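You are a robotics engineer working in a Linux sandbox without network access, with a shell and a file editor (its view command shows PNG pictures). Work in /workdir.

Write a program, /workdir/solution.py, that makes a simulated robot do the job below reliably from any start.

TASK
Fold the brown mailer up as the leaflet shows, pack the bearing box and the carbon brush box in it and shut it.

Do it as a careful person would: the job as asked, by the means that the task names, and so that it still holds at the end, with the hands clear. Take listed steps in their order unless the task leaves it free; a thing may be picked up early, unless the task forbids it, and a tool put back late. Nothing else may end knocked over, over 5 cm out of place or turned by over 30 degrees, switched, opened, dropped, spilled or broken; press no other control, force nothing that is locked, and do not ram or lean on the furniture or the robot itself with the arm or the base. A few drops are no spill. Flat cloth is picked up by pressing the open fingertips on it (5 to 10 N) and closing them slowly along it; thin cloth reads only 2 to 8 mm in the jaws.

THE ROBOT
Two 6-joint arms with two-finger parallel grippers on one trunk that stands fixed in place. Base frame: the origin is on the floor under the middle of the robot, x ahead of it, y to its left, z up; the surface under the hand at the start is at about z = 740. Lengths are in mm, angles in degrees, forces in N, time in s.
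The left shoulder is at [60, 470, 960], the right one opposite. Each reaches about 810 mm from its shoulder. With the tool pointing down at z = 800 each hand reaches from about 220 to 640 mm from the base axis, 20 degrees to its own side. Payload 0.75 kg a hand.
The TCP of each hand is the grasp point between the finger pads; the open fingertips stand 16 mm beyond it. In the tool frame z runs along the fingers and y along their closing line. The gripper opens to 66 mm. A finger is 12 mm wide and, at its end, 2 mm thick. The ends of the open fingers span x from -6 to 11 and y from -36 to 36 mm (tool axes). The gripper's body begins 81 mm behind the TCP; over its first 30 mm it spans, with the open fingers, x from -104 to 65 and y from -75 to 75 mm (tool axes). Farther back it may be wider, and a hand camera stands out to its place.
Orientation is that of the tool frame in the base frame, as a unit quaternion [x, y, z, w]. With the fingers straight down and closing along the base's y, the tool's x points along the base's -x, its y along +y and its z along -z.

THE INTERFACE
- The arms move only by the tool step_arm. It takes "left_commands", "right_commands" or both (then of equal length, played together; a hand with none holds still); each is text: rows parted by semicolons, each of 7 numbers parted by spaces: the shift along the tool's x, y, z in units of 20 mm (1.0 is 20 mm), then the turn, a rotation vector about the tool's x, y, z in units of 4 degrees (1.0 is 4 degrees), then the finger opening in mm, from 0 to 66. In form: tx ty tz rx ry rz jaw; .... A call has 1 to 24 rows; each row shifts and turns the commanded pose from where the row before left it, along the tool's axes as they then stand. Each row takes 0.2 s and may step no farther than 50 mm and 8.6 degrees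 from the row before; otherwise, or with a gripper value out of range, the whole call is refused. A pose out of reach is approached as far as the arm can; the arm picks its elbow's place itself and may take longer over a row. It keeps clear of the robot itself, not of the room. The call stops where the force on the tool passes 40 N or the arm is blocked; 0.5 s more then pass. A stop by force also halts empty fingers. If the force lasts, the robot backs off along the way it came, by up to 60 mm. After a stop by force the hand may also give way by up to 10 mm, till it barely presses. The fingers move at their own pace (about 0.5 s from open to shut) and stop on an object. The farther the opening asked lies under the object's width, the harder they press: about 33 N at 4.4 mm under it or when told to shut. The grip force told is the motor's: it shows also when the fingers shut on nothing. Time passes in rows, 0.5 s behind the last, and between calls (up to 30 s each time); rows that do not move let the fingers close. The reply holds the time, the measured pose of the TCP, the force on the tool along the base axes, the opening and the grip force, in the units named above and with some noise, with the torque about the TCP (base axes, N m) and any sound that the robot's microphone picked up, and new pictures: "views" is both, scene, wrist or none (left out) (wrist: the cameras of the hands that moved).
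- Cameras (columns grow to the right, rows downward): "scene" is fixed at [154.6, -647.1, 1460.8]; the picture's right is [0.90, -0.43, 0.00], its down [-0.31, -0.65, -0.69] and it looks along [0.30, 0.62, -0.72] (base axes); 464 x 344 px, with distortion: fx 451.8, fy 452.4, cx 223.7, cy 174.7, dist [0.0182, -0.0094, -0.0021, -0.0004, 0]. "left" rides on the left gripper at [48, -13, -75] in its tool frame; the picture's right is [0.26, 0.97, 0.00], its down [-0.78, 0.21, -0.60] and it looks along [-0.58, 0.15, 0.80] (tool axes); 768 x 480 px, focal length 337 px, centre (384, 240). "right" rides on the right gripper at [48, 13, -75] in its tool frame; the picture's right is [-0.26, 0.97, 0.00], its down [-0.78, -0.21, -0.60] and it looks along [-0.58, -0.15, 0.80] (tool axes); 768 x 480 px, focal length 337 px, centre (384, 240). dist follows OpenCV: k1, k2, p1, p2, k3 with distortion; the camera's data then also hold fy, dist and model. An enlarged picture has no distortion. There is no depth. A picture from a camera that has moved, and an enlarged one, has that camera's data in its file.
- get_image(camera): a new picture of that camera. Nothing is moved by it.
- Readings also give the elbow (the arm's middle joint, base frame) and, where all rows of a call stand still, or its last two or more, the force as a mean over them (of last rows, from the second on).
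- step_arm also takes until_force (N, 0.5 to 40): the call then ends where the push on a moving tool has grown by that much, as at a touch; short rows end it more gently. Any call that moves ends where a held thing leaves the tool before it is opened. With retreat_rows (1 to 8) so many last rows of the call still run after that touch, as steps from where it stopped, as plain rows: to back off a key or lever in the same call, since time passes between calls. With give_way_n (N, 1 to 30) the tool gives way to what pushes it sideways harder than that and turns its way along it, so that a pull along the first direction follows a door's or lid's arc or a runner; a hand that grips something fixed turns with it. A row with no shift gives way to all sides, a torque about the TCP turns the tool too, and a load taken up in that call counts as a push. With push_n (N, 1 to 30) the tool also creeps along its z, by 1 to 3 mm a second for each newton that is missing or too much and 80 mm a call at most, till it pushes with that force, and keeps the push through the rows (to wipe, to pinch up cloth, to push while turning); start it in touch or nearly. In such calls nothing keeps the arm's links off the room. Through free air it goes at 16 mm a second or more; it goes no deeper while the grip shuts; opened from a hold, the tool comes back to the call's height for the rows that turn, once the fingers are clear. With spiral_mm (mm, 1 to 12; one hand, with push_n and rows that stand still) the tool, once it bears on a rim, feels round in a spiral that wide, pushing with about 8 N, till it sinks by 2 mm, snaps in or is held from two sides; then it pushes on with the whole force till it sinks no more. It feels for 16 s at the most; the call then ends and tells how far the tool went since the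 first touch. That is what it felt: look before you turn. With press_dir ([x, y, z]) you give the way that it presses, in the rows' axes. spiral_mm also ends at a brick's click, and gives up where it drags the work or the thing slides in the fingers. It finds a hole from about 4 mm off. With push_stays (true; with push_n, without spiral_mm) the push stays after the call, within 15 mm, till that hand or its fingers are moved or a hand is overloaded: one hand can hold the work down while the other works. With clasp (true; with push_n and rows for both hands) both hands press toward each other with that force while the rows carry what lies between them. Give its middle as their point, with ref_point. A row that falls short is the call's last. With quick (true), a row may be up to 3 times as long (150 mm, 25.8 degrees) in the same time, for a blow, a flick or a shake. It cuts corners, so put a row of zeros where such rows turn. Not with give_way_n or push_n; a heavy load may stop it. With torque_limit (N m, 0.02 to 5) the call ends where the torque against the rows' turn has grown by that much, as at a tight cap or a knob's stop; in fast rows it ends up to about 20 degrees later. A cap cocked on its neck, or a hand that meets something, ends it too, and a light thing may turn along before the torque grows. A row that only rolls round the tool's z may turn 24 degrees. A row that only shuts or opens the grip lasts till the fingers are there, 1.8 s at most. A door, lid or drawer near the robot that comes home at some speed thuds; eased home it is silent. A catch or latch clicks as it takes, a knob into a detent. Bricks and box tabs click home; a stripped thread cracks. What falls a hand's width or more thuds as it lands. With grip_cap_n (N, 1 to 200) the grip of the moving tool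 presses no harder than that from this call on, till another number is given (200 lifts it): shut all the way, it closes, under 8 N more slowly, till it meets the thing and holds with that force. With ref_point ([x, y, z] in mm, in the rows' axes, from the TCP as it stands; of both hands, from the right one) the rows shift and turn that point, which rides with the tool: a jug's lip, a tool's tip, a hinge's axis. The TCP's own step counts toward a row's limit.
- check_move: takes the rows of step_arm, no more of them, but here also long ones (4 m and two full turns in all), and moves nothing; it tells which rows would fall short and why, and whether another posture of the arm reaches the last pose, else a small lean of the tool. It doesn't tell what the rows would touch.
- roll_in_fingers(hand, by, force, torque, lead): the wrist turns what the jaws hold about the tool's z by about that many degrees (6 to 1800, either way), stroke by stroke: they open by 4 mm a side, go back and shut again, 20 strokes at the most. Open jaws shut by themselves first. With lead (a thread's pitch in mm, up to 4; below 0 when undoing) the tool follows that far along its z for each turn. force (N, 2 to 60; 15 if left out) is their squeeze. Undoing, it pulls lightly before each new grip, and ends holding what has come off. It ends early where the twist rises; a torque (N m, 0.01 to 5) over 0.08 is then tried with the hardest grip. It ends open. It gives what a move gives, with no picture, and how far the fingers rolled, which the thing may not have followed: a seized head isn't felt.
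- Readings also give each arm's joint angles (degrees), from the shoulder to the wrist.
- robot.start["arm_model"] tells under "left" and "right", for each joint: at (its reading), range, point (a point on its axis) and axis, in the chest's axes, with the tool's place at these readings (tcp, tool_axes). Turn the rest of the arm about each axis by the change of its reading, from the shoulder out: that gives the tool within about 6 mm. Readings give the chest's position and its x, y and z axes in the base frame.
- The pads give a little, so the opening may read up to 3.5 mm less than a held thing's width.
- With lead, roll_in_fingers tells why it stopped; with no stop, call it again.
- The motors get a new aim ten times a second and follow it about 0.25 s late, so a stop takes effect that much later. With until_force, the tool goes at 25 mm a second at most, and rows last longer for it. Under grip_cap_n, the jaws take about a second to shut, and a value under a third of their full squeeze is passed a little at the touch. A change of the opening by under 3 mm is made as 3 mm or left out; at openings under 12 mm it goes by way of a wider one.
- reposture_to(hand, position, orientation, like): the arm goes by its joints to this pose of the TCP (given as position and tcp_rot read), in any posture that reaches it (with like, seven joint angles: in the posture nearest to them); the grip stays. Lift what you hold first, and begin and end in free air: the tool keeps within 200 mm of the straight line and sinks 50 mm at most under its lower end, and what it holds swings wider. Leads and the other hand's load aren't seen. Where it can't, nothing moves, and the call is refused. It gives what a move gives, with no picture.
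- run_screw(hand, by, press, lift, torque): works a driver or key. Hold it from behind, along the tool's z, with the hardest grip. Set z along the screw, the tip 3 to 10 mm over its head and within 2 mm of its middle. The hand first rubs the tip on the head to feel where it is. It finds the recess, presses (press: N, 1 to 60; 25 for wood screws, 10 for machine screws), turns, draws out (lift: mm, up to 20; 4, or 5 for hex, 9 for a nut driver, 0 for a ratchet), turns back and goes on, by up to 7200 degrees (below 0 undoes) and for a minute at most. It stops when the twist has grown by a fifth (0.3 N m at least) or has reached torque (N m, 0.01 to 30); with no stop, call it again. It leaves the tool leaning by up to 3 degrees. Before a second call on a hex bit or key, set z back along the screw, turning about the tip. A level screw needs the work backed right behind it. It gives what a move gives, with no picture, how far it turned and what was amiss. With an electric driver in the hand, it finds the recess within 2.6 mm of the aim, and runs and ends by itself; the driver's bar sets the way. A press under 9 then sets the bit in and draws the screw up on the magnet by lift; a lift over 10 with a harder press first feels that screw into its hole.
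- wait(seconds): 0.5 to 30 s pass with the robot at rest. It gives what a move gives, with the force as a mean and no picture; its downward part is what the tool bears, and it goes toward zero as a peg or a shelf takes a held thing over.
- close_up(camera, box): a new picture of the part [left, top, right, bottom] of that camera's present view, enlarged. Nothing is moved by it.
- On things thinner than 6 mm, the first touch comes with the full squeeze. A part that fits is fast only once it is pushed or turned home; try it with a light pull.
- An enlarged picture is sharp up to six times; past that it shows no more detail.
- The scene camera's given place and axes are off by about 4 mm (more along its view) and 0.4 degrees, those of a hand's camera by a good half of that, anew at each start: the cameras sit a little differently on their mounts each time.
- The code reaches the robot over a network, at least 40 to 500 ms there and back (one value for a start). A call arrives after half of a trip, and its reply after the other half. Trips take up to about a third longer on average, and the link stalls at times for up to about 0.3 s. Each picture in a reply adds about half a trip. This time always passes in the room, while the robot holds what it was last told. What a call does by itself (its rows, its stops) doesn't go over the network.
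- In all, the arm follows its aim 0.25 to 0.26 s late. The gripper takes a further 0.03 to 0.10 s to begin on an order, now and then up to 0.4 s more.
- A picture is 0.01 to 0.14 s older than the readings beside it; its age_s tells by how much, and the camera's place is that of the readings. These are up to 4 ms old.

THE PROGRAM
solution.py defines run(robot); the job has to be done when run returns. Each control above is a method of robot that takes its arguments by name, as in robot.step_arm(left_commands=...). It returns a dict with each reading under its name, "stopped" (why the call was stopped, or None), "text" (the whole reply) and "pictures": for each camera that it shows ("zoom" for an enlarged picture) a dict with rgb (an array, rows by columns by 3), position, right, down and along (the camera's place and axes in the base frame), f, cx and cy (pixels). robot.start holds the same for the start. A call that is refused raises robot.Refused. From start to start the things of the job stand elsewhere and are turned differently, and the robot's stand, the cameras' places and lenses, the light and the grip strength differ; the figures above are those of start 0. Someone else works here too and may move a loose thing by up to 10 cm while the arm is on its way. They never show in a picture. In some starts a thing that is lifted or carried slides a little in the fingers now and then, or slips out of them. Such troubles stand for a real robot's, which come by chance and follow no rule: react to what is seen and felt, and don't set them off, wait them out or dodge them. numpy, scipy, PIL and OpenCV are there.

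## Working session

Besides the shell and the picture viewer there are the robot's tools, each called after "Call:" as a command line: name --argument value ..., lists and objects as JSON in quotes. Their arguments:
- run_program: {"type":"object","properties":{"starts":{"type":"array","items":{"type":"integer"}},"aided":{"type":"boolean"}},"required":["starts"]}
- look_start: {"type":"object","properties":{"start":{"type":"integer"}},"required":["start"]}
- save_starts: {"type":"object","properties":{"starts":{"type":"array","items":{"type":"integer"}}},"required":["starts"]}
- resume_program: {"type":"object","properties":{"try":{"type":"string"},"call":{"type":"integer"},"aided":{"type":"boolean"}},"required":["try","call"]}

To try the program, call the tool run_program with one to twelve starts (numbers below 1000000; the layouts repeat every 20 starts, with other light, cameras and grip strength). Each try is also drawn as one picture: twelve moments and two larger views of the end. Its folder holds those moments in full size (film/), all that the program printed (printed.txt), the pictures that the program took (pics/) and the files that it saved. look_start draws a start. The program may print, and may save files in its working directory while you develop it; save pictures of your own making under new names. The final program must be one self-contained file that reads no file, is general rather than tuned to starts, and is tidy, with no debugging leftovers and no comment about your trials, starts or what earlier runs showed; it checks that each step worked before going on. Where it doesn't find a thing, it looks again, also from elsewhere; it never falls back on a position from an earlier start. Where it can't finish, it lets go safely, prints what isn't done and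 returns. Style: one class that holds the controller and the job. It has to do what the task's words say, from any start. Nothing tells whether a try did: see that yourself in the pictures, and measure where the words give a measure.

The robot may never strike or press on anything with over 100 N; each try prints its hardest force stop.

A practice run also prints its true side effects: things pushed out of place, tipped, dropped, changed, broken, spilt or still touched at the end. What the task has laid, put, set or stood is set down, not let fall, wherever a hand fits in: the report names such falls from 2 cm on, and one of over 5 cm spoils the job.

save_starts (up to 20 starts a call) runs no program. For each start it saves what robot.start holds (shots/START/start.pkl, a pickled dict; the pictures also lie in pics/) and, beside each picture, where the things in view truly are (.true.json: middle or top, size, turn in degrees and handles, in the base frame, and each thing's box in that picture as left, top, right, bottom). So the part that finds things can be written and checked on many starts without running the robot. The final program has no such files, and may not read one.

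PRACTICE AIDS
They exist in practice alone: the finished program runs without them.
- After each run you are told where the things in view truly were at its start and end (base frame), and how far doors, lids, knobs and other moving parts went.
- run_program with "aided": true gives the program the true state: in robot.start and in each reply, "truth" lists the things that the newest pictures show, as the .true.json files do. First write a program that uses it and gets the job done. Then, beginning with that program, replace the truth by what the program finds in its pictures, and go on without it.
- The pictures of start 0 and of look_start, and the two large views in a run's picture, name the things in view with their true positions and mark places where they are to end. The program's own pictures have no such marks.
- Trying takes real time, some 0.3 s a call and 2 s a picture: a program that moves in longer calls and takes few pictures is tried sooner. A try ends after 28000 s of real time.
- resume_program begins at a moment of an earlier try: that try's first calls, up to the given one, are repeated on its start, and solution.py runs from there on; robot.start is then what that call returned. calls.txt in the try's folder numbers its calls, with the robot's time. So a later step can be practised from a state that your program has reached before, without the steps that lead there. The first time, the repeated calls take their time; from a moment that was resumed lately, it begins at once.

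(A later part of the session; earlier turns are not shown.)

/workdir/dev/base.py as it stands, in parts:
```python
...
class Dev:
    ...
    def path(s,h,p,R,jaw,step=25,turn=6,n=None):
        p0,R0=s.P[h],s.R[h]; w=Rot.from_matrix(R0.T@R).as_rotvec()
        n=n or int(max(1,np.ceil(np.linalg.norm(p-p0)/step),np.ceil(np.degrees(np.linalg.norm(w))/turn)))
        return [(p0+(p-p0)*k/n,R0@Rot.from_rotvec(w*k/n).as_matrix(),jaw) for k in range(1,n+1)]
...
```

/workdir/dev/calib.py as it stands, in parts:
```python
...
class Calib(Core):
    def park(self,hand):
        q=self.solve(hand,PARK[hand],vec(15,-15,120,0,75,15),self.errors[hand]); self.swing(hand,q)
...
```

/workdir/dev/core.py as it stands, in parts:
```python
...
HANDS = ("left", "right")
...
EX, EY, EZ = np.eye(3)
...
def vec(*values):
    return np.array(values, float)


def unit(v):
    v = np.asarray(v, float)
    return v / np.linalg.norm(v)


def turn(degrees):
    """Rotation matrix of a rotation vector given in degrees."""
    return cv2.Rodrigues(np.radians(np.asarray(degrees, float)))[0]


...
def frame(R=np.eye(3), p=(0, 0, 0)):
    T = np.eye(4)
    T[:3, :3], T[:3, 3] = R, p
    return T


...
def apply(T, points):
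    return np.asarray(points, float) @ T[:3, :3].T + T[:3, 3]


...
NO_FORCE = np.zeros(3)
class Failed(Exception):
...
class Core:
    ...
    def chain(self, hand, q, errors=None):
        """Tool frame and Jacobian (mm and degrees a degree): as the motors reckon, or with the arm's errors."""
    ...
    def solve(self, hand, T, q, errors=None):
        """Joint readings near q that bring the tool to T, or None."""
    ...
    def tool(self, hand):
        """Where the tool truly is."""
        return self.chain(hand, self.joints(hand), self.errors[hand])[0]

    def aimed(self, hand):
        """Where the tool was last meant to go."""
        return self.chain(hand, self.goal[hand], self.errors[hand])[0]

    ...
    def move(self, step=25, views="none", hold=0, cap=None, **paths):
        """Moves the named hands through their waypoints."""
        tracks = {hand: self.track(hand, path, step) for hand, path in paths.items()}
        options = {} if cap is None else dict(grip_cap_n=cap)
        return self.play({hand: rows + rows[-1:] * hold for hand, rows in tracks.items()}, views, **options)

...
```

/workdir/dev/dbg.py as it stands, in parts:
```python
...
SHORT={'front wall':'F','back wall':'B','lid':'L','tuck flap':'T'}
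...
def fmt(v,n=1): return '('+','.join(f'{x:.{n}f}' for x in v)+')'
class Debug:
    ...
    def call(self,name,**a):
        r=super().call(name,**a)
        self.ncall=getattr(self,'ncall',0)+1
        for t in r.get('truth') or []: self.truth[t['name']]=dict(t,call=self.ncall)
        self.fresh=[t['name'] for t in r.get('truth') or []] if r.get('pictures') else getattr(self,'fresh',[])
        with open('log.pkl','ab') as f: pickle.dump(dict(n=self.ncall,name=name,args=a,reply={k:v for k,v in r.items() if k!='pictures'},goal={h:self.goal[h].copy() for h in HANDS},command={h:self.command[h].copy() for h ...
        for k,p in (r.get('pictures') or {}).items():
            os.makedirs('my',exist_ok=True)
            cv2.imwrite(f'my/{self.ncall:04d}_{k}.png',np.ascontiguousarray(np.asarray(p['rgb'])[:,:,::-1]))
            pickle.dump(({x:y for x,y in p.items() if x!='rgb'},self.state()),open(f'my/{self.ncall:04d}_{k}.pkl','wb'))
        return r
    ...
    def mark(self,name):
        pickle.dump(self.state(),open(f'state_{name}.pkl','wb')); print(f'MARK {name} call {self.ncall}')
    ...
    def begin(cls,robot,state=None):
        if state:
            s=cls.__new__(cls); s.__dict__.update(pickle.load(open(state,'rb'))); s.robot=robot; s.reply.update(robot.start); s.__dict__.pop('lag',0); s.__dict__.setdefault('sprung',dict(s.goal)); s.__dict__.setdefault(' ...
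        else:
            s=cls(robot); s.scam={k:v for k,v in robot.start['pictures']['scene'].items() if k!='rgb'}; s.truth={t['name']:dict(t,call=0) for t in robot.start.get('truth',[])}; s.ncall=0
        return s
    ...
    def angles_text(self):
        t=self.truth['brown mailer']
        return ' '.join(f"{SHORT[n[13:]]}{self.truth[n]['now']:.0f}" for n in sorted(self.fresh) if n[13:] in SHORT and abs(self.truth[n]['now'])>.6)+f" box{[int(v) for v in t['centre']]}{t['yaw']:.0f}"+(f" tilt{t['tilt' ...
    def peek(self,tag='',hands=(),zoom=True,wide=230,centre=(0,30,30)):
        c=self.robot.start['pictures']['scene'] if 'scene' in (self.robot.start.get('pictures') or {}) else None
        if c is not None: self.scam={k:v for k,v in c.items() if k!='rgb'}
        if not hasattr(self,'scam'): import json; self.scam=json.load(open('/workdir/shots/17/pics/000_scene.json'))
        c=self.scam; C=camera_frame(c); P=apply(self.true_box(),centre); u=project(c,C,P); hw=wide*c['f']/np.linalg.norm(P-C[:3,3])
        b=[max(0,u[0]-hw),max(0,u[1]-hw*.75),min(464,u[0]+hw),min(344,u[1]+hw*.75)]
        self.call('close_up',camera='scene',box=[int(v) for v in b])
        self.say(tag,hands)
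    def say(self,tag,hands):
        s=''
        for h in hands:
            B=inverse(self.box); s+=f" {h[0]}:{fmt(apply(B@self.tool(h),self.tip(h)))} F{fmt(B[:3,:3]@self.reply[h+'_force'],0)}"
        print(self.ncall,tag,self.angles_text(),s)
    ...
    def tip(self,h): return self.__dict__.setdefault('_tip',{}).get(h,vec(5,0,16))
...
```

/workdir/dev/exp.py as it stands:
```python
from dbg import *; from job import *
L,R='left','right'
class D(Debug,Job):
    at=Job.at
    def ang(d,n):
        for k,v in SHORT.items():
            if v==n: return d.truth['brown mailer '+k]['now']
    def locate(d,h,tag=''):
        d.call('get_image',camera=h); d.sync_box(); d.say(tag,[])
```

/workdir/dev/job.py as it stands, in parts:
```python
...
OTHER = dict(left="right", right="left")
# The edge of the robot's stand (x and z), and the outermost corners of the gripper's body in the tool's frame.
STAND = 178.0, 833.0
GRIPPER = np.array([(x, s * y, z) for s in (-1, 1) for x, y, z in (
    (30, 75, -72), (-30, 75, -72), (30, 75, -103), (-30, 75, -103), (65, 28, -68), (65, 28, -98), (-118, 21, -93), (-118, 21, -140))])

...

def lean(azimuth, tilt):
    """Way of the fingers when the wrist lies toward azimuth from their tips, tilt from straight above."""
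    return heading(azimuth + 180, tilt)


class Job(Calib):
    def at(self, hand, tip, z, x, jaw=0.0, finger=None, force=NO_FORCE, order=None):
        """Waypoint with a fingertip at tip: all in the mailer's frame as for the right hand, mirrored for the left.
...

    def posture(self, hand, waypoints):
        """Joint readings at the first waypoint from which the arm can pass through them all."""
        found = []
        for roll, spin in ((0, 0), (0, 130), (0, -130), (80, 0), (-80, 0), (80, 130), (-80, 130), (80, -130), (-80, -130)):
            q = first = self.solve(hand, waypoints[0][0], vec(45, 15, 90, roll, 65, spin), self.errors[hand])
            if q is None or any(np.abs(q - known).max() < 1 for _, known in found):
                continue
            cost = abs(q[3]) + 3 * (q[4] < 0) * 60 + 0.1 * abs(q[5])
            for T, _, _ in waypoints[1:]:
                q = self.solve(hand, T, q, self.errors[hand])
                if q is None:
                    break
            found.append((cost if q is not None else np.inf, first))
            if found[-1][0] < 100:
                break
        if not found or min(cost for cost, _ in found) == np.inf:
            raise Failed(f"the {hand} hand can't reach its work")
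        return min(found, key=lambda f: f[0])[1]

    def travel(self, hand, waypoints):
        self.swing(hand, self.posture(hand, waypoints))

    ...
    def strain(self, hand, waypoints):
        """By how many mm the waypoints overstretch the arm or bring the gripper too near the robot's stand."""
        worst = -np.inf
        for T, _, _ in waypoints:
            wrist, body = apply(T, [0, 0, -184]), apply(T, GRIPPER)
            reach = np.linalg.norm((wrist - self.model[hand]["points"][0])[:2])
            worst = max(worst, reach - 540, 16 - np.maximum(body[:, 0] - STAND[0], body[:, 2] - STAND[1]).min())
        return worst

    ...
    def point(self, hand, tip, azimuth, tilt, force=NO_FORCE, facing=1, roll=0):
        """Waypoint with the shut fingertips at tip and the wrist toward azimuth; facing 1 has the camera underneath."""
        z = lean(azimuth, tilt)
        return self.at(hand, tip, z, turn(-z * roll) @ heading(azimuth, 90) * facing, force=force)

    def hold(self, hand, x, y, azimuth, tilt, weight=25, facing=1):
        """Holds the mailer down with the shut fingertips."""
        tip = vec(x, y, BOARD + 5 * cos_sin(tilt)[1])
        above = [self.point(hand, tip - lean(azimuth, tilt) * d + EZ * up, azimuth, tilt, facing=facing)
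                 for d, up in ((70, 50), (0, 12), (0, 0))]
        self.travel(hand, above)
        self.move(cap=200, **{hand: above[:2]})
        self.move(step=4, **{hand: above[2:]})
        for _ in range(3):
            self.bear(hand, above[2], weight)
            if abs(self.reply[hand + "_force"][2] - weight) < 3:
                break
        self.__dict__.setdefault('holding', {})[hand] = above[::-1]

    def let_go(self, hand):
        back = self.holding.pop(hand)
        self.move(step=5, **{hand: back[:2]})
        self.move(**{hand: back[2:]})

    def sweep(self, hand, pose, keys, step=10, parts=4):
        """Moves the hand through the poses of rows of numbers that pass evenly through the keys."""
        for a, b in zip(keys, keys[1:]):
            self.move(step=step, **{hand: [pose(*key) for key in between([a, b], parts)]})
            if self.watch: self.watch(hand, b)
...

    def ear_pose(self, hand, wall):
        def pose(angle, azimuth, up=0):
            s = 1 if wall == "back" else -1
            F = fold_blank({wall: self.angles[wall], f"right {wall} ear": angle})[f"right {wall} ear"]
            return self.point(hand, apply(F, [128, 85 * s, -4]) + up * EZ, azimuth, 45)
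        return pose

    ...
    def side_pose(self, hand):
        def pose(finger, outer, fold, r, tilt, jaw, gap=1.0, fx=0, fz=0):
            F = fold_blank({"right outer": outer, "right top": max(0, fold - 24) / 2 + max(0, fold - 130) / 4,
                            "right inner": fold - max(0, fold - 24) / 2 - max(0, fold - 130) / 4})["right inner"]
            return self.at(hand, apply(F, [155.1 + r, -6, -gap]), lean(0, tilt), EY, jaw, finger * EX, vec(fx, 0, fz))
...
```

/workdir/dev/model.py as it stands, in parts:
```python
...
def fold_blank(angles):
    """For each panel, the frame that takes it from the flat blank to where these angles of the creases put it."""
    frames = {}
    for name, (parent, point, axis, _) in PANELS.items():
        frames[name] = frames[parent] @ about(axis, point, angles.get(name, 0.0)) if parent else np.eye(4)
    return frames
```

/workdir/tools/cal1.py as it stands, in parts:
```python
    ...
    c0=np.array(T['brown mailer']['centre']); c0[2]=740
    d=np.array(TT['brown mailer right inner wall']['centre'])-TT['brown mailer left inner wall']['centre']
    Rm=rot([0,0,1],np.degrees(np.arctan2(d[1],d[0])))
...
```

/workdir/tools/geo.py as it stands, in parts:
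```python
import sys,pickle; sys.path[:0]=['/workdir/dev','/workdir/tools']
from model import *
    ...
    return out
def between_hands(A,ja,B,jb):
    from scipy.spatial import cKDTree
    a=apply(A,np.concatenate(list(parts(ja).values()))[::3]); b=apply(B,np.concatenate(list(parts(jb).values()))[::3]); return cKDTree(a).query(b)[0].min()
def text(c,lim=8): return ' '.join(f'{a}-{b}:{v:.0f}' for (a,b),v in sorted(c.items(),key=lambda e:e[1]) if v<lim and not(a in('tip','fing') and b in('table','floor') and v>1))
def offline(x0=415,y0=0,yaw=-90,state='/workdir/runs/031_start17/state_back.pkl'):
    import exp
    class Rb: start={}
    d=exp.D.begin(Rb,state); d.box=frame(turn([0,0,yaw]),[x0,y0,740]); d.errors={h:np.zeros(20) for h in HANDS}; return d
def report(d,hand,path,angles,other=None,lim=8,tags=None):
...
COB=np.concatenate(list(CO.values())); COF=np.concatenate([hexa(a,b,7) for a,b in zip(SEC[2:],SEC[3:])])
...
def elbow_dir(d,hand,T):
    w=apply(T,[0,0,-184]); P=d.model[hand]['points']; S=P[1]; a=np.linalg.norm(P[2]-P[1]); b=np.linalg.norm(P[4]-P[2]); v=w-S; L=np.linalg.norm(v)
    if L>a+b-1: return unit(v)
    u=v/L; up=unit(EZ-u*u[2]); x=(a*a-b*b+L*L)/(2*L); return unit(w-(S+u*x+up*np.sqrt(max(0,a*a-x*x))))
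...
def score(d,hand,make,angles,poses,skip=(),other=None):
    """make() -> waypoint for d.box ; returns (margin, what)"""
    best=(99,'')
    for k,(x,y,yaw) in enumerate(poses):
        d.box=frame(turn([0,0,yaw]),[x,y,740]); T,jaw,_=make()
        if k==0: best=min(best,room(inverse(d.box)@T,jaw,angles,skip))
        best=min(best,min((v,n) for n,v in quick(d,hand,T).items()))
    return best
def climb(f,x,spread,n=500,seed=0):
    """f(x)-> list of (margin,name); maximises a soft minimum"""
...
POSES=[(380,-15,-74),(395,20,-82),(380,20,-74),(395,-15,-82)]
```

```bash
cd /workdir; python - <<'EOF'
s=open('dev/job.py').read()
a=s.index("    def ear_pose"); b=s.index("\n\ndef between")
s=s[:a]+'''    def ear(self, hand, wall, first, last, peak=145):
        def pose(angle, up=0):
            F = fold_blank({wall: self.angles[wall], f"right {wall} ear": angle})[f"right {wall} ear"]
            azimuth, tilt, roll = vec(*first) + (vec(*last) - first) * (angle + 20) / 165
            return self.point(hand, apply(F, [130, 87 if wall == "back" else -87, -4]) + up * EZ, azimuth, tilt, roll=roll)

        keys = [(-25, 0), (45, 0), (90, 0), (peak, 0)]
        T = pose(-25)[0]
        above = [(frame(p=up * EZ) @ T @ frame(p=-back * EZ), 0, NO_FORCE) for back, up in ((60, 40), (0, 0))]
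        self.travel(hand, above + [pose(*key) for key in keys])
        self.move(step=15, **{hand: above})
        self.sweep(hand, pose, keys)
        self.sweep(hand, pose, [keys[-1], (90, 0), (60, 0), (50, 45)])

    def ears(self, hand):
        self.hold(OTHER[hand], 122, -8, -8, 45, 22)
        self.ear(hand, "back", (-5, 51, -20), (-27, 54, -50))
        self.ear(hand, "front", (45, 13, 48), (45, 13, 48))
        self.let_go(OTHER[hand])

    @staticmethod
    def roll_angles(hand, outer, fold):
        top = np.interp(fold, (24, 54, 180), (0, 13, 88))
        return {hand + " outer": outer, hand + " top": top, hand + " inner": fold - top}

    def side_pose(self, hand):
        def pose(finger, outer, fold, r, tilt, jaw, gap=1.0, fx=0, fz=0):
            F = fold_blank(self.roll_angles("right", outer, fold))["right inner"]
            return self.at(hand, apply(F, [155.1 + r, -11, -gap]), lean(0, tilt), EY, jaw, finger * EX, vec(fx, 0, fz))
        return pose
'''+s[b:]
open('dev/job.py','w').write(s)
EOF
cat > /tmp/t.py <<'EOF'
import sys; sys.path.insert(0,"/workdir/tools")
from geo import *
d=offline(385,5,-76)
base={'front':75,'back':80,'right inner':24,'left inner':24,'lid':2,**{f'{h} {w} ear':80 for h in HANDS for w in('front','back')}}
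for h in HANDS:
    o='left' if h=='right' else 'right'
    H=d.point(o,vec(20,-12,6),0,28,facing=-1); report(d,o,[H],base)
    p=d.side_pose(h)
    keys=[(1,0,24,62,25,66,12),(1,0,24,42,25,66,10),(1,0,24,42,25,66),(1,20,28,42,22,66),(1,45,30,42,15,50),(1,70,30,42,10,30),(1,90,32,42,10,30),
      (-1,50,30,40,25,66,10),(-1,70,30,40,25,66),(-1,90,35,40,25,66),(-1,90,60,40,25,66),(-1,90,90,40,25,66),(-1,90,110,40,22,66),(-1,90,130,40,15,54),(-1,90,150,40,8,36),(-1,90,170,38,0,20),(-1,90,180,36,0,11)]
    an=[{**base,**d.roll_angles(h,k[1],k[2]),**({f'{h} {w} ear':90 for w in('front','back')} if k[1]>60 else {})} for k in keys]
    report(d,h,[p(*k) for k in keys],an,H,tags=keys)
EOF
python /tmp/t.py
```

```text
0 q[46 46 83 37 42 95] R495 tip-floor:0 rail-rw:3 rail-lid:4
the left hand can't reach its work
(1, 0, 24, 62, 25, 66, 12)  hands165 
(1, 0, 24, 42, 25, 66, 10)  hands146 fing-li:2 tip-li:4
(1, 0, 24, 42, 25, 66)  hands142 tip-li:-1 fing-li:-0
(1, 20, 28, 42, 22, 66)  hands125 tip-li:-1 fing-li:-1
(1, 45, 30, 42, 15, 50)  hands105 tip-li:1 fing-li:2
(1, 70, 30, 42, 10, 30)  hands82 tip-li:1 fing-li:5
(1, 90, 32, 42, 10, 30)  hands46 tip-li:1
(-1, 50, 30, 40, 25, 66, 10)  hands157 fing-li:7 tip-li:7
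(-1, 70, 30, 40, 25, 66)  hands115 tip-li:-0 fing-li:2
(-1, 90, 35, 40, 25, 66)  hands77 tip-li:0 fing-li:7
(-1, 90, 60, 40, 25, 66)  hands64 tip-li:1
(-1, 90, 90, 40, 25, 66)  hands56 tip-li:1
(-1, 90, 110, 40, 22, 66)  hands55 tip-li:1
(-1, 90, 130, 40, 15, 54)  hands46 tip-li:1 fing-li:7
(-1, 90, 150, 40, 8, 36)  hands30 tip-li:1 fing-li:6 tip-lo:6 fing-lo:8
(-1, 90, 170, 38, 0, 20)  hands19 tip-li:1 tip-lo:3 fing-lo:4 fing-li:4 tip-lfe:6 fing-lt:6 fing-lfe:7
(-1, 90, 180, 36, 0, 11)  hands21 tip-lo:0 tip-li:1 fing-lo:1 fing-li:2 tip-lfe:3 fing-lt:4 fing-lfe:4
0 q[ 51  40  96  33  21 126] R454 tip-floor:0 rail-lw:3 rail-lid:4
the right hand can't reach its work
(1, 0, 24, 62, 25, 66, 12)  hands165 
(1, 0, 24, 42, 25, 66, 10)  hands146 fing-ri:2 tip-ri:4
(1, 0, 24, 42, 25, 66)  hands142 tip-ri:-1 fing-ri:-0
(1, 20, 28, 42, 22, 66)  hands125 tip-ri:-1 fing-ri:-1
(1, 45, 30, 42, 15, 50)  hands105 tip-ri:1 fing-ri:2
(1, 70, 30, 42, 10, 30)  hands82 tip-ri:1 fing-ri:5
(1, 90, 32, 42, 10, 30)  hands46 tip-ri:1
(-1, 50, 30, 40, 25, 66, 10)  hands157 fing-ri:7 tip-ri:7
(-1, 70, 30, 40, 25, 66)  hands115 tip-ri:-0 fing-ri:2
(-1, 90, 35, 40, 25, 66)  hands77 tip-ri:0 fing-ri:7
(-1, 90, 60, 40, 25, 66)  hands64 tip-ri:1
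(-1, 90, 90, 40, 25, 66)  hands56 tip-ri:1
(-1, 90, 110, 40, 22, 66)  hands55 tip-ri:1
(-1, 90, 130, 40, 15, 54)  hands46 tip-ri:1 fing-ri:7
(-1, 90, 150, 40, 8, 36)  hands30 tip-ri:1 fing-ri:6 tip-ro:6 fing-ro:8
(-1, 90, 170, 38, 0, 20)  hands19 tip-ri:1 tip-ro:3 fing-ro:4 fing-ri:4 tip-rfe:6 fing-rt:6 fing-rfe:7
(-1, 90, 180, 36, 0, 11)  hands21 tip-ro:0 tip-ri:1 fing-ro:1 fing-ri:2 tip-rfe:3 fing-rt:4 fing-rfe:4
```

```bash
cd /workdir; cat > /tmp/t2.py <<'EOF'
import sys; sys.path.insert(0,"/workdir/tools")
from geo import *
d=offline(385,5,-76); print(d.model['left']['range'].T)
for h in HANDS:
    p=d.side_pose(h)
    keys=[(1,0,24,62,25,66,12),(1,20,28,42,22,66),(1,45,30,42,15,50),(1,90,32,42,10,30),
      (-1,50,30,40,25,66,10),(-1,90,90,40,25,66),(-1,90,130,40,15,54),(-1,90,180,36,0,11)]
    for k in keys:
        out=[]
        for roll,spin in((0,-150),(60,-150),(0,150),(-60,150),(120,100),(-120,-100)):
            q=d.solve(h,p(*k)[0],vec(45,25,100,roll,60,spin))
            if q is not None and not any(np.abs(q-o).max()<1 for o in out): out.append(q)
        print(h,k,[q.round().astype(int).tolist() for q in out])
EOF
python /tmp/t2.py
```

```text
[[-175. -104.    2. -175. -105. -175.]
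 [ 175.   70.  178.  175.  126.  175.]]
left (1, 0, 24, 62, 25, 66, 12) []
left (1, 20, 28, 42, 22, 66) [[44, 18, 120, 27, 26, -145]]
left (1, 45, 30, 42, 15, 50) [[48, 20, 108, 11, 40, -126]]
left (1, 90, 32, 42, 10, 30) [[53, 31, 86, 5, 55, -116]]
left (-1, 50, 30, 40, 25, 66, 10) [[40, 13, 127, 38, 24, -159]]
left (-1, 90, 90, 40, 25, 66) [[49, 28, 107, 27, 25, -140]]
left (-1, 90, 130, 40, 15, 54) [[51, 33, 99, 11, 35, -124]]
left (-1, 90, 180, 36, 0, 11) [[53, 39, 87, 0, 54, -113]]
right (1, 0, 24, 62, 25, 66, 12) [[28, 34, 102, 36, 44, 168]]
right (1, 20, 28, 42, 22, 66) []
right (1, 45, 30, 42, 15, 50) [[40, 30, 90, 17, 54, -163]]
right (1, 90, 32, 42, 10, 30) [[49, 36, 76, 9, 63, -149]]
right (-1, 50, 30, 40, 25, 66, 10) []
right (-1, 90, 90, 40, 25, 66) []
right (-1, 90, 130, 40, 15, 54) [[45, 40, 86, 17, 48, -160]]
right (-1, 90, 180, 36, 0, 11) [[49, 44, 77, 0, 58, -145]]
```

```bash
cd /workdir; cat >> tools/geo.py <<'EOF'
def cloud(T,jaw):
    o=vec(0,jaw/2,0); return apply(T,np.r_[COB,COF+o,(COF+o)*[1,-1,1]])
def apart(A,B):
    from scipy.spatial import cKDTree
    return cKDTree(A).query(B[::2])[0].min()
EOF
cat > /tmp/t.py <<'EOF'
import sys; sys.path.insert(0,"/workdir/tools")
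from geo import *
d=offline(385,5,-76)
base={'front':85,'back':90,'right inner':24,'left inner':24,'lid':2,**{f'{h} {w} ear':85 for h in HANDS for w in('front','back')}}
keys=[(1,0,24,52,12,66),(1,45,30,50,12,40),(1,90,32,42,10,26),(-1,50,30,40,12,66,10),(-1,90,60,40,12,66),(-1,90,90,40,12,66),(-1,90,130,40,10,54),(-1,90,180,36,0,11)]
for h in HANDS:
    p=d.side_pose(h)
    for pose in POSES:
        d.box=frame(turn([0,0,pose[2]]),[*pose[:2],740]); print(h,[ (lambda q:None if q is None else (int(q[4]),int(q[5])))(d.solve(h,p(*k)[0],vec(45,25,100,0,60,-130))) for k in keys])
d.box=frame(turn([0,0,-76]),[385,5,740]); p=d.side_pose('right'); W=np.concatenate([cloud(*p(*k)[:2]) for k in keys[2:7]]); box0=d.box
from scipy.spatial import cKDTree
W=cKDTree(W)
def f(x):
    d.box=box0; out=[(W.query(cloud(*d.point('left',vec(x[0],x[1],6),x[2],x[3],roll=x[4])[:2]))[0].min()-8,'hands'),(52-abs(x[1]),'y'),(60-x[0],'x'),(65-x[3],'tilt')]
    for h in HANDS:
        o='left' if h=='right' else 'right'
        for own in({},d.roll_angles(h,90,180)):
          for far in(d.roll_angles(o,90,90),d.roll_angles(o,90,130)):
            out.append(score(d,h,lambda:d.point(h,vec(x[0],x[1],6),x[2],x[3],roll=x[4]),{**base,**own,**far},POSES))
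    return out
for x in[(20,-20,-10,28,180),(20,-20,-10,20,0),(20,-10,-10,20,-90),(20,-10,-40,25,30)]:
    x,s=climb(f,x,[8,8,15,6,20],250); print(x,s[:1],sorted(s[1:])[:4])
EOF
python /tmp/t.py
```

```text
left [(29, -123), (44, -116), (55, -111), (37, -122), (45, -114), (43, -114), (43, -113), (55, -108)]
left [(32, -144), (45, -135), (54, -126), (40, -143), (46, -131), (43, -131), (42, -129), (53, -122)]
left [(27, -129), (42, -121), (52, -114), (35, -127), (42, -118), (40, -118), (39, -116), (51, -111)]
left [(34, -139), (47, -131), (58, -122), (41, -137), (48, -127), (46, -127), (46, -125), (57, -119)]
right [None, (55, -164), (60, -153), None, (54, -160), (52, -159), (50, -158), (55, -148)]
right [(43, -160), (55, -152), (63, -141), (50, -159), (55, -147), (53, -147), (51, -145), (60, -137)]
right [(47, -168), (58, -160), (64, -149), (54, -167), (57, -156), (55, -155), (53, -154), (60, -145)]
right [(41, -165), (53, -156), (59, -145), (49, -164), (52, -151), (50, -151), (48, -149), (55, -140)]
[23, -23, -13, 20, 194] [(16, 'hands')] [(7, 'lw'), (7, 'lw'), (7, 'lw'), (7, 'lw')]
[20, -25, -5, 24, 33] [(5, 'hands')] [(3, 'front'), (3, 'front'), (3, 'front'), (3, 'front')]
[25, -10, -7, 26, -82] [(15, 'hands')] [(3, 'li'), (3, 'li'), (3, 'lid'), (3, 'lid')]
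[18, -10, -23, 25, 61] [(7, 'hands')] [(5, 'lid'), (5, 'lid'), (5, 'lid'), (5, 'lid')]
```

```bash
cd /workdir; python - <<'EOF'
s=open('dev/job.py').read()
a=s.index("    def side_pose"); b=s.index("\n\ndef between")
s=s[:a]+'''    def side_wall(self, hand):
        def pose(finger, outer, fold, r, gap, depth, tilt, roll, jaw, inward=0, down=0):
            F = fold_blank(self.roll_angles("right", outer, fold))["right inner"]
            z = lean(0, tilt)
            return self.at(hand, apply(F, [155.1 + r, -11, -gap]) + depth * z, z, turn(EZ * roll) @ EY, jaw, finger * EX,
                           vec(-inward, 0, -down))

        lift = [(1, 0, 24, 60, 0, 17, 15, 15, 66), (1, 0, 24, 52, 0, 14, 15, 15, 66), (1, 20, 28, 52, 0, 14, 12, 12, 60),
                (1, 45, 30, 38, 0, 0, 12, 8, 40), (1, 70, 30, 38, 0, 0, 12, 4, 26), (1, 92, 34, 38, 0, 0, 12, 4, 26)]
        over = [(-1, 45, 30, 40, 10, 0, 12, 8, 66, 0, 0), (-1, 70, 30, 40, 2, 0, 12, 4, 66, 1, 0), (-1, 90, 35, 40, 2, 0, 12, 0, 66, 2, 0),
                (-1, 90, 60, 40, 1, 0, 12, 0, 66, 2, 2), (-1, 90, 90, 40, 1, 0, 12, 0, 66, 1, 3), (-1, 90, 110, 40, 1, 0, 12, 0, 60, 0, 3),
                (-1, 90, 130, 40, 0, 0, 10, 0, 48, 0, 3), (-1, 90, 150, 40, 0, 0, 6, 0, 32, 0, 3), (-1, 90, 170, 38, 0, 0, 2, 0, 17, 0, 2),
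                (-1, 90, 180, 36, 0, 0, 0, 0, 10, 0, 2)]
        self.hold(OTHER[hand], 22, -25, -13, 20, roll=194)
        above = [pose(1, 0, 24, 64, 0, -60, 15, 15, 66), pose(*lift[0])]
        self.travel(hand, above + [pose(*key) for key in lift + over])
        self.move(step=15, **{hand: above})
        self.sweep(hand, pose, lift)
        self.move(step=15, **{hand: [pose(1, 48, 30, 38, 4, depth, 12, 8, 40) for depth in (0, -35)]
                              + [pose(-1, 45, 30, 40, 14, -35, 12, 8, 66), pose(*over[0])]})
        self.sweep(hand, pose, over, step=6)
        T = self.aimed(hand)
        for jaw in 7, 3:
            self.move(hold=3, **{hand: [(T, jaw, -2 * EZ)]}); self.watch(hand, jaw)
        self.move(hold=2, **{hand: [(T, 30, NO_FORCE)]})
        self.move(**{hand: [(frame(p=80 * EZ) @ T, 30, NO_FORCE)]})
        self.let_go(OTHER[hand])
'''+s[b:]
s=s.replace("def hold(self, hand, x, y, azimuth, tilt, weight=25, facing=1):","def hold(self, hand, x, y, azimuth, tilt, weight=25, facing=1, roll=0):").replace("azimuth, tilt, facing=facing)","azimuth, tilt, facing=facing, roll=roll)")
open('dev/job.py','w').write(s)
s=open('dev/dbg.py').read()
s=s.replace("        self.ncall=getattr(self,'ncall',0)+1\n","        self.ncall=getattr(self,'ncall',0)+1\n        if r.get('sound') or r.get('sounds') or r.get('heard'): print(self.ncall,'SOUND',r.get('sound') or r.get('sounds') or r.get('heard'))\n        elif any(w in r.get('text','') for w in('click','thud','crack')): print(self.ncall,'TEXT',[l for l in r['text'].split('\\n') if any(w in l for w in('click','thud','crack'))])\n")
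s=s.replace(''' F{fmt(B[:3,:3]@self.reply[h+'_force'],0)}"''',''' F{fmt(B[:3,:3]@self.reply[h+'_force'],0)} w{self.reply[h+'_grip_width']:.0f}/{self.reply[h+'_finger_force']:.0f}"''')
s=s.replace("fmt(apply(B@self.tool(h),self.tip(h)))","fmt(apply(B@self.tool(h),self.tip(h)),0)")
s=s.replace("""        return ' '.join(f"{SHORT[n[13:]]}{self.truth[n]['now']:.0f}" for n in sorted(self.fresh) if n[13:] in SHORT and abs(self.truth[n]['now'])>.6)""","""        shown=self.__dict__.setdefault('shown',{}); new=[n for n in sorted(self.fresh) if n[13:] in SHORT and abs(self.truth[n]['now']-shown.get(n,0))>1.5]
        shown.update({n:self.truth[n]['now'] for n in new})
        return ' '.join(f"{SHORT[n[13:]]}{self.truth[n]['now']:.0f}" for n in new)""")
open('dev/dbg.py','w').write(s)
EOF
cat > solution.py <<'EOF'
import sys; sys.path.insert(0,'/workdir/dev')
from exp import *
def run(robot):
    d=D.begin(robot,'/workdir/runs/045_start17/state_back.pkl'); d.angles=dict(front=74,back=77)
    d.watch=lambda h,k: d.peek(str(k),[h])
    for h in HANDS:
        d.ears(h); d.locate(h,'ears'); d.park(R); d.park(L); d.mark('ears'+h)
EOF
```

```text
(no output)
```

Call:
resume_program --try "045_start17" --call 292 --aided true

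```text
start 17: the program crashed; ended at 455 s after 6 calls; force stops 0; side effects: mailer right side is still touched; picture: runs/046_start17/film.png
truly, at the start (base frame, mm): brown mailer middle [345.0, 23.0, 741.0], turned -87.0 degrees; bearing box middle [443.0, 352.0, 749.0], turned 171.0 degrees; brown mailer inside top [349.0, 24.0, 743.0], turned -87.0 degrees; carbon brush box middle [431.0, -275.0, 748.0], turned 22.0 degrees; brown mailer right outer wall middle [352.0, -97.0, 741.0], turned to -0.0 degrees (shut 90.0, open 0.0); brown mailer right wall top middle [354.0, -128.0, 741.0], turned to 0.0 degrees (shut 90.0, open 0.0); brown mailer right inner wall middle [356.0, -159.0, 741.0], turned to 0.0 degrees (shut 90.0, open 0.0); brown mailer right front ear middle [269.0, -96.0, 741.0], turned to -0.0 degrees (shut 90.0, open 0.0); brown mailer right back ear middle [434.0, -86.0, 741.0], turned to 0.0 degrees (shut 90.0, open 0.0); brown mailer front wall middle [262.0, 19.0, 741.0], turned to 0.0 degrees (shut 90.0, open 0.0); brown mailer back wall middle [429.0, 28.0, 741.0], turned to -0.0 degrees (shut 90.0, open 0.0); brown mailer left inner wall middle [335.0, 205.0, 741.0], turned to 0.0 degrees (shut 90.0, open 0.0); brown mailer right lid wing middle [518.0, -69.0, 741.0], turned to 0.0 degrees (shut 90.0, open 0.0); brown mailer left wall top middle [337.0, 175.0, 741.0], turned to 0.0 degrees (shut 90.0, open 0.0); brown mailer left back ear middle [421.0, 143.0, 741.0], turned to 0.0 degrees (shut 90.0, open 0.0); brown mailer left outer wall middle [338.0, 144.0, 741.0], turned to -0.0 degrees (shut 90.0, open 0.0)
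truly, at the end (base frame, mm): brown mailer middle [382.0, 5.0, 742.0], turned -72.0 degrees; bearing box middle [443.0, 352.0, 749.0], turned 171.0 degrees; brown mailer inside top [386.0, 6.0, 743.0], turned -72.0 degrees; carbon brush box middle [431.0, -275.0, 748.0], turned 22.0 degrees; brown mailer right outer wall middle [420.0, -110.0, 741.0], turned to -0.1 degrees (shut 90.0, open 0.0); brown mailer right wall top middle [430.0, -139.0, 741.0], turned to 1.2 degrees (shut 90.0, open 0.0); brown mailer right inner wall middle [438.0, -166.0, 753.0], turned to 23.9 degrees (shut 90.0, open 0.0); brown mailer right front ear middle [356.0, -124.0, 766.0], turned to -5.1 degrees (shut 90.0, open 0.0); brown mailer right back ear middle [478.0, -84.0, 767.0], turned to -1.0 degrees (shut 90.0, open 0.0); brown mailer right lid wing middle [490.0, -67.0, 850.0], turned to -0.0 degrees (shut 90.0, open 0.0); brown mailer front wall middle [322.0, -15.0, 768.0], turned to 73.9 degrees (shut 90.0, open 0.0); brown mailer back wall middle [442.0, 25.0, 768.0], turned to 77.0 degrees (shut 90.0, open 0.0); brown mailer lid middle [458.0, 30.0, 849.0], turned to 1.3 degrees (shut 90.0, open 0.0); brown mailer tuck flap middle [473.0, 35.0, 926.0], turned to -0.0 degrees (shut 90.0, open 0.0); blue plug middle [424.0, -368.0, 770.0], turned -90.0 degrees; brown plug middle [386.0, -368.0, 770.0], turned -90.0 degrees
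truly, parts that move: brown mailer right outer wall turns from 90 (shut) to 0 (open) degrees: -0 at the start, -0.1 to 2.3 on the way, -0.1 at the end; brown mailer right wall top turns from 90 (shut) to 0 (open) degrees: 0 at the start, 0 to 1.4 on the way, 1.2 at the end; brown mailer right inner wall turns from 90 (shut) to 0 (open) degrees: 0 at the start, 0 to 24 on the way, 23.9 at the end; brown mailer right front ear turns from 90 (shut) to 0 (open) degrees: -0 at the start, -16.1 to -0 on the way, -5.1 at the end; brown mailer right back ear turns from 90 (shut) to 0 (open) degrees: 0 at the start, -1 to 0 on the way, -1 at the end; brown mailer front wall turns from 90 (shut) to 0 (open) degrees: 0 at the start, 0 to 142.8 on the way, 73.9 at the end; brown mailer back wall turns from 90 (shut) to 0 (open) degrees: -0 at the start, -0 to 77 on the way, 77 at the end; brown mailer left inner wall turns from 90 (shut) to 0 (open) degrees: 0 at the start, 0 to 23.5 on the way, 23.5 at the end
Traceback (most recent call last):
  File "solution.py", line 7, in run
    d.ears(h); d.locate(h,'ears'); d.park(R); d.park(L); d.mark('ears'+h)
    ~~~~~~^^^
  File "/workdir/dev/job.py", line 245, in ears
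    self.ear(hand, "back", (-5, 51, -20), (-27, 54, -50))
    ~~~~~~~~^^^^^^^^^^^^^^^^^^^^^^^^^^^^^^^^^^^^^^^^^^^^^
  File "/workdir/dev/job.py", line 238, in ear
    self.travel(hand, above + [pose(*key) for key in keys])
    ~~~~~~~~~~~^^^^^^^^^^^^^^^^^^^^^^^^^^^^^^^^^^^^^^^^^^^^
  File "/workdir/dev/job.py", line 51, in travel
    self.swing(hand, self.posture(hand, waypoints))
                     ~~~~~~~~~~~~^^^^^^^^^^^^^^^^^
  File "/workdir/dev/job.py", line 47, in posture
    raise Failed(f"the {hand} hand can't reach its work")
core.Failed: the left hand can't reach its work
```

```bash
cd /workdir; cat >> tools/geo.py <<'EOF'
def wrist_angles(d,hand,T):
    f=elbow_dir(d,hand,T); n=unit(np.cross(EZ,f)); z=T[:3,2]; a=unit(np.cross(f,z)); s=SIDE[hand]
    sa=lambda u,v,ax:np.degrees(np.arctan2(np.cross(u,v)@ax,u@v))
    return vec(s*sa(n,a,f),np.degrees(np.arccos(f@z)),s*sa(a,T[:3,1],z))
def limits(d,hand,makes,poses=POSES):
    """joint-range margin of a whole path, best wrist branch, worst box pose"""
    worst=99
    for x,y,yaw in poses:
        d.box=frame(turn([0,0,yaw]),[x,y,740]); Q=np.array([wrist_angles(d,hand,m()[0]) for m in makes])
        Q[:,[0,2]]=np.unwrap(Q[:,[0,2]],period=360,axis=0); best=-99
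        for flip in(0,180):
            m=min(max(172-np.abs(Q[:,j]+flip+k).max() for k in(-720,-360,0,360)) for j in(0,2)); m=min(m,(100 if flip else 122)-Q[:,1].max())
            best=max(best,m)
        worst=min(worst,best)
    return worst+8,'limit'
EOF
cat > /tmp/t.py <<'EOF'
import sys; sys.path.insert(0,"/workdir/tools")
from geo import *
d=offline(385,5,-76)
for h in HANDS:
  for k in((0,45,0),(30,20,50),(-20,30,180)):
    T=d.point(h,vec(100,0,30),k[0],k[1],roll=k[2])[0]; print(wrist_angles(d,h,T),d.posture(h,[(T,0,0)])[3:])
d.box=frame(turn([0,0,-72]),[383,5,740])
for a in(-25,45,90,145):
    p=apply(fold_blank({'back':77,'right back ear':a})['right back ear'],[130,87,-4]); az,tilt,roll=vec(-5,51,-20)+(vec(-27,54,-50)-(-5,51,-20))*(a+20)/165
    print([wrist_angles(d,h,d.point(h,p,az,tilt,roll=roll)[0]) for h in HANDS])
EOF
python /tmp/t.py
```

```text
[ 113.6   26.1 -142.1] [ 111.5   26.4 -140.8]
[  28.4   39.5 -133.1] [  27.4   41.1 -132.6]
[ 37.7   5.5 136.6] [ 32.7   6.4 141.4]
[  64.9   47.8 -119.8] [  63.6   48.9 -119.4]
[  23.    60.6 -156.1] [  22.6   62.4 -155.9]
[46.9 29.  96.1] [45.9 30.  96.6]
[array([ 120.5,   33.3, -131.9]), array([ 60.7,  60.3, -93. ])]
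[array([ 152.4,   32.8, -136. ]), array([ 75.1,  48.7, -91.1])]
[array([ 171.8,   30.5, -136. ]), array([ 86.5,  41.7, -87.3])]
[array([-169.8,   27.4, -135.7]), array([ 97.7,  34.4, -78.7])]
```

```bash
cd /workdir; python - <<'EOF'
s=open('dev/job.py').read()
a=s.index("    def posture"); b=s.index("    def travel")
s=s[:a]+'''    def posture(self, hand, waypoints):
        """Joint readings at the first waypoint from which the arm can pass through them all, with the least twisted wrist."""
        T, s = waypoints[0][0], SIDE[hand]
        _, shoulder, elbow, _, wrist, _ = self.model[hand]["points"]
        upper, fore, line = np.linalg.norm(elbow - shoulder), np.linalg.norm(wrist - elbow), apply(T, WRIST) - shoulder
        length = min(np.linalg.norm(line), upper + fore - 1)
        level = unit(np.cross(EZ, line))
        forearm = turn(level * np.degrees(np.arccos((length ** 2 + fore ** 2 - upper ** 2) / (2 * length * fore)))) @ unit(line)
        hinge = unit(np.cross(forearm, T[:3, 2]))
        roll, pitch, spin = s * angle_from(level, hinge, forearm), angle_from(forearm, T[:3, 2], hinge), s * angle_from(hinge, T[:3, 1], T[:3, 2])
        for flip in (0, 180) if abs(roll) < 100 else (180, 0):
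            q = vec(45, 30, 100, wrap(roll + flip), -pitch if flip else pitch, wrap(spin + flip))
            q = first = self.solve(hand, T, q, self.errors[hand])
            for waypoint in waypoints[1:]:
                q = q if q is None else self.solve(hand, waypoint[0], q, self.errors[hand])
            if q is not None:
                return first
        raise Failed(f"the {hand} hand can't reach its work")

'''+s[b:]
s=s.replace('''def lean(''','''def wrap(degrees):
    return (degrees + 180) % 360 - 180


def angle_from(a, b, axis):
    return np.degrees(np.arctan2(np.cross(a, b) @ axis, a @ b))


def lean(''',1).replace("STAND = 178.0, 833.0\n","STAND = 178.0, 833.0\nWRIST = vec(0, 0, -184)\n").replace("apply(T, [0, 0, -184])","apply(T, WRIST)")
open('dev/job.py','w').write(s)
EOF
cat > /tmp/t.py <<'EOF'
import sys; sys.path.insert(0,"/workdir/tools")
from geo import *
d=offline(385,5,-76); rng=np.random.default_rng(0); bad=0;n=0
for i in range(300):
    h=HANDS[i%2]; q=vec(rng.uniform(10,70),rng.uniform(0,60),rng.uniform(60,140),rng.uniform(-95,95),rng.choice([-1,1,1])*rng.uniform(12,95),rng.uniform(-165,165))
    T=d.chain(h,q)[0]
    try:
        r=d.posture(h,[(T,0,0)]); n+=np.abs(r-q).max()>1
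    except Failed: bad+=1; print(q)
print(bad,n)
EOF
python /tmp/t.py
```

```text
0 12
```

Call:
resume_program --try "045_start17" --call 292 --aided true

```text
start 17: the program ran to its end; ended at 559 s after 77 calls; force stops 0; side effects: none; picture: runs/047_start17/film.png
truly, at the start (base frame, mm): brown mailer middle [345.0, 23.0, 741.0], turned -87.0 degrees; bearing box middle [443.0, 352.0, 749.0], turned 171.0 degrees; brown mailer inside top [349.0, 24.0, 743.0], turned -87.0 degrees; carbon brush box middle [431.0, -275.0, 748.0], turned 22.0 degrees; brown mailer right outer wall middle [352.0, -97.0, 741.0], turned to -0.0 degrees (shut 90.0, open 0.0); brown mailer right wall top middle [354.0, -128.0, 741.0], turned to 0.0 degrees (shut 90.0, open 0.0); brown mailer right inner wall middle [356.0, -159.0, 741.0], turned to 0.0 degrees (shut 90.0, open 0.0); brown mailer right front ear middle [269.0, -96.0, 741.0], turned to -0.0 degrees (shut 90.0, open 0.0); brown mailer right back ear middle [434.0, -86.0, 741.0], turned to 0.0 degrees (shut 90.0, open 0.0); brown mailer front wall middle [262.0, 19.0, 741.0], turned to 0.0 degrees (shut 90.0, open 0.0); brown mailer back wall middle [429.0, 28.0, 741.0], turned to -0.0 degrees (shut 90.0, open 0.0); brown mailer left inner wall middle [335.0, 205.0, 741.0], turned to 0.0 degrees (shut 90.0, open 0.0); brown mailer right lid wing middle [518.0, -69.0, 741.0], turned to 0.0 degrees (shut 90.0, open 0.0); brown mailer left wall top middle [337.0, 175.0, 741.0], turned to 0.0 degrees (shut 90.0, open 0.0); brown mailer left back ear middle [421.0, 143.0, 741.0], turned to 0.0 degrees (shut 90.0, open 0.0); brown mailer left outer wall middle [338.0, 144.0, 741.0], turned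 to -0.0 degrees (shut 90.0, open 0.0)
truly, at the end (base frame, mm): brown mailer middle [388.0, 12.0, 742.0], turned -68.0 degrees; bearing box middle [443.0, 352.0, 749.0], turned 171.0 degrees; brown mailer inside top [392.0, 13.0, 743.0], turned -68.0 degrees; carbon brush box middle [431.0, -275.0, 748.0], turned 22.0 degrees; black plug middle [310.0, -368.0, 770.0], turned -90.0 degrees; green plug middle [348.0, -368.0, 770.0], turned -90.0 degrees; brown plug middle [386.0, -368.0, 770.0], turned -90.0 degrees; blue plug middle [424.0, -368.0, 770.0], turned -90.0 degrees; folded work shorts middle [412.0, 587.0, 764.0], turned -89.0 degrees; brown mailer left inner wall middle [320.0, 178.0, 753.0], turned to 23.4 degrees (shut 90.0, open 0.0); brown mailer left lid wing middle [444.0, 145.0, 843.0], turned to 1.4 degrees (shut 90.0, open 0.0); folded work shorts middle [403.0, 582.0, 748.0], turned -91.0 degrees; brown mailer left wall top middle [331.0, 152.0, 742.0], turned to 0.8 degrees (shut 90.0, open 0.0); brown mailer left back ear middle [394.0, 120.0, 775.0], turned to 71.6 degrees (shut 90.0, open 0.0); brown mailer right inner wall middle [457.0, -154.0, 753.0], turned to 23.8 degrees (shut 90.0, open 0.0); brown mailer left outer wall middle [342.0, 124.0, 741.0], turned to -0.0 degrees (shut 90.0, open 0.0)
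truly, parts that move: brown mailer right outer wall turns from 90 (shut) to 0 (open) degrees: -0 at the start, -0.1 to 1.9 on the way, 0.1 at the end; brown mailer right wall top turns from 90 (shut) to 0 (open) degrees: 0 at the start, 0 to 1.2 on the way, 1.1 at the end; brown mailer right inner wall turns from 90 (shut) to 0 (open) degrees: 0 at the start, 0 to 23.9 on the way, 23.8 at the end; brown mailer right front ear turns from 90 (shut) to 0 (open) degrees: -0 at the start, -7.5 to 147.8 on the way, 77 at the end; brown mailer right back ear turns from 90 (shut) to 0 (open) degrees: 0 at the start, -1 to 136.5 on the way, 70.2 at the end; brown mailer front wall turns from 90 (shut) to 0 (open) degrees: 0 at the start, 0 to 93.6 on the way, 59.4 at the end; brown mailer back wall turns from 90 (shut) to 0 (open) degrees: -0 at the start, -0 to 79.9 on the way, 65.3 at the end; brown mailer left inner wall turns from 90 (shut) to 0 (open) degrees: 0 at the start, 0 to 23.5 on the way, 23.4 at the end
302 (45, 0) B80 lbe37 li23 rfe-5 ri24 box[382, 5, 742]-72  l:(-123,42,37) F(1,3,-4) w0/16
304 (90, 0) lbe84 box[382, 5, 742]-72  l:(-95,26,39) F(-5,-0,1) w0/16
306 (145, 0) B65 lbe139 box[382, 5, 741]-72  l:(-60,36,37) F(-3,-1,2) w0/16
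308 (90, 0) lbe86 box[382, 5, 741]-72  l:(-95,26,40) F(4,1,-3) w0/16
310 (60, 0) lbe72 box[382, 5, 741]-72  l:(-114,33,39) F(3,1,-2) w0/16
312 (50, 45) F74 box[382, 5, 741]-72  l:(-120,38,81) F(2,1,-3) w0/16
316 (45, 0) F94 ro2 box[382, 4, 745]-72 tilt2  l:(-122,-43,37) F(-4,-2,1) w0/16
318 (90, 0) F90 box[382, 4, 744]-72 tilt2  l:(-96,-27,42) F(-3,-2,0) w0/16
320 (145, 0) F68 ro-0 box[382, 4, 741]-72  l:(-60,-38,40) F(-5,-0,1) w0/16
322 (90, 0)  box[382, 4, 741]-72  l:(-94,-26,42) F(5,1,-1) w0/16
324 (60, 0)  box[382, 4, 741]-72  l:(-114,-34,40) F(4,2,-1) w0/16
326 (50, 45)  box[382, 4, 741]-72  l:(-121,-40,82) F(0,0,-2) w0/16
329 ears lfe74 box[381, 4, 742]-72 
MARK earsleft call 331
340 (45, 0) rbe35 box[379, 6, 742]-72 tilt1  r:(124,41,35) F(-0,5,-4) w0/14
342 (90, 0) B76 rbe78 box[379, 6, 742]-72  r:(98,25,39) F(0,5,-3) w0/15
344 (145, 0) B65 rbe136 box[379, 6, 741]-72  r:(61,35,37) F(2,-4,3) w0/14
346 (90, 0) rbe83 box[379, 6, 742]-72  r:(96,24,39) F(1,-3,2) w0/14
348 (60, 0) rbe70 box[379, 6, 741]-72  r:(115,32,38) F(0,-4,1) w0/14
350 (50, 45)  box[379, 6, 741]-72  r:(121,37,80) F(0,-0,-3) w0/14
354 (45, 0) F87 rfe15 box[388, 12, 741]-68  r:(125,-41,39) F(7,-6,5) w0/14
356 (90, 0) F81 rfe79 box[388, 12, 741]-68  r:(98,-24,43) F(5,-5,3) w0/14
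358 (145, 0) F60 rfe148 box[388, 12, 741]-68  r:(60,-36,40) F(-2,5,0) w0/14
360 (90, 0) rfe87 box[388, 12, 741]-68  r:(96,-26,40) F(-3,5,-2) w0/14
362 (60, 0) rfe77 box[388, 12, 741]-68  r:(114,-34,38) F(-2,6,-2) w0/15
364 (50, 45)  box[388, 12, 741]-68  r:(119,-39,82) F(-2,5,-2) w0/14
367 ears  box[388, 12, 742]-68 
MARK earsright call 369
```

```bash
cd /workdir
cat > solution.py <<'EOF'
import sys; sys.path.insert(0,'/workdir/dev')
from exp import *
def run(robot):
    d=D.begin(robot,'/workdir/runs/047_start17/state_earsright.pkl')
    d.watch=lambda h,k: d.peek(str(k[1:3] if k is not None and not np.isscalar(k) else k),[h],wide=150,centre=(60*SIDE[h],0,40))
    for h in [R]:
        d.side_wall(h); d.locate(h,'side'); d.park(R); d.park(L); d.mark('side'+h)
EOF
```

```text
(no output)
```

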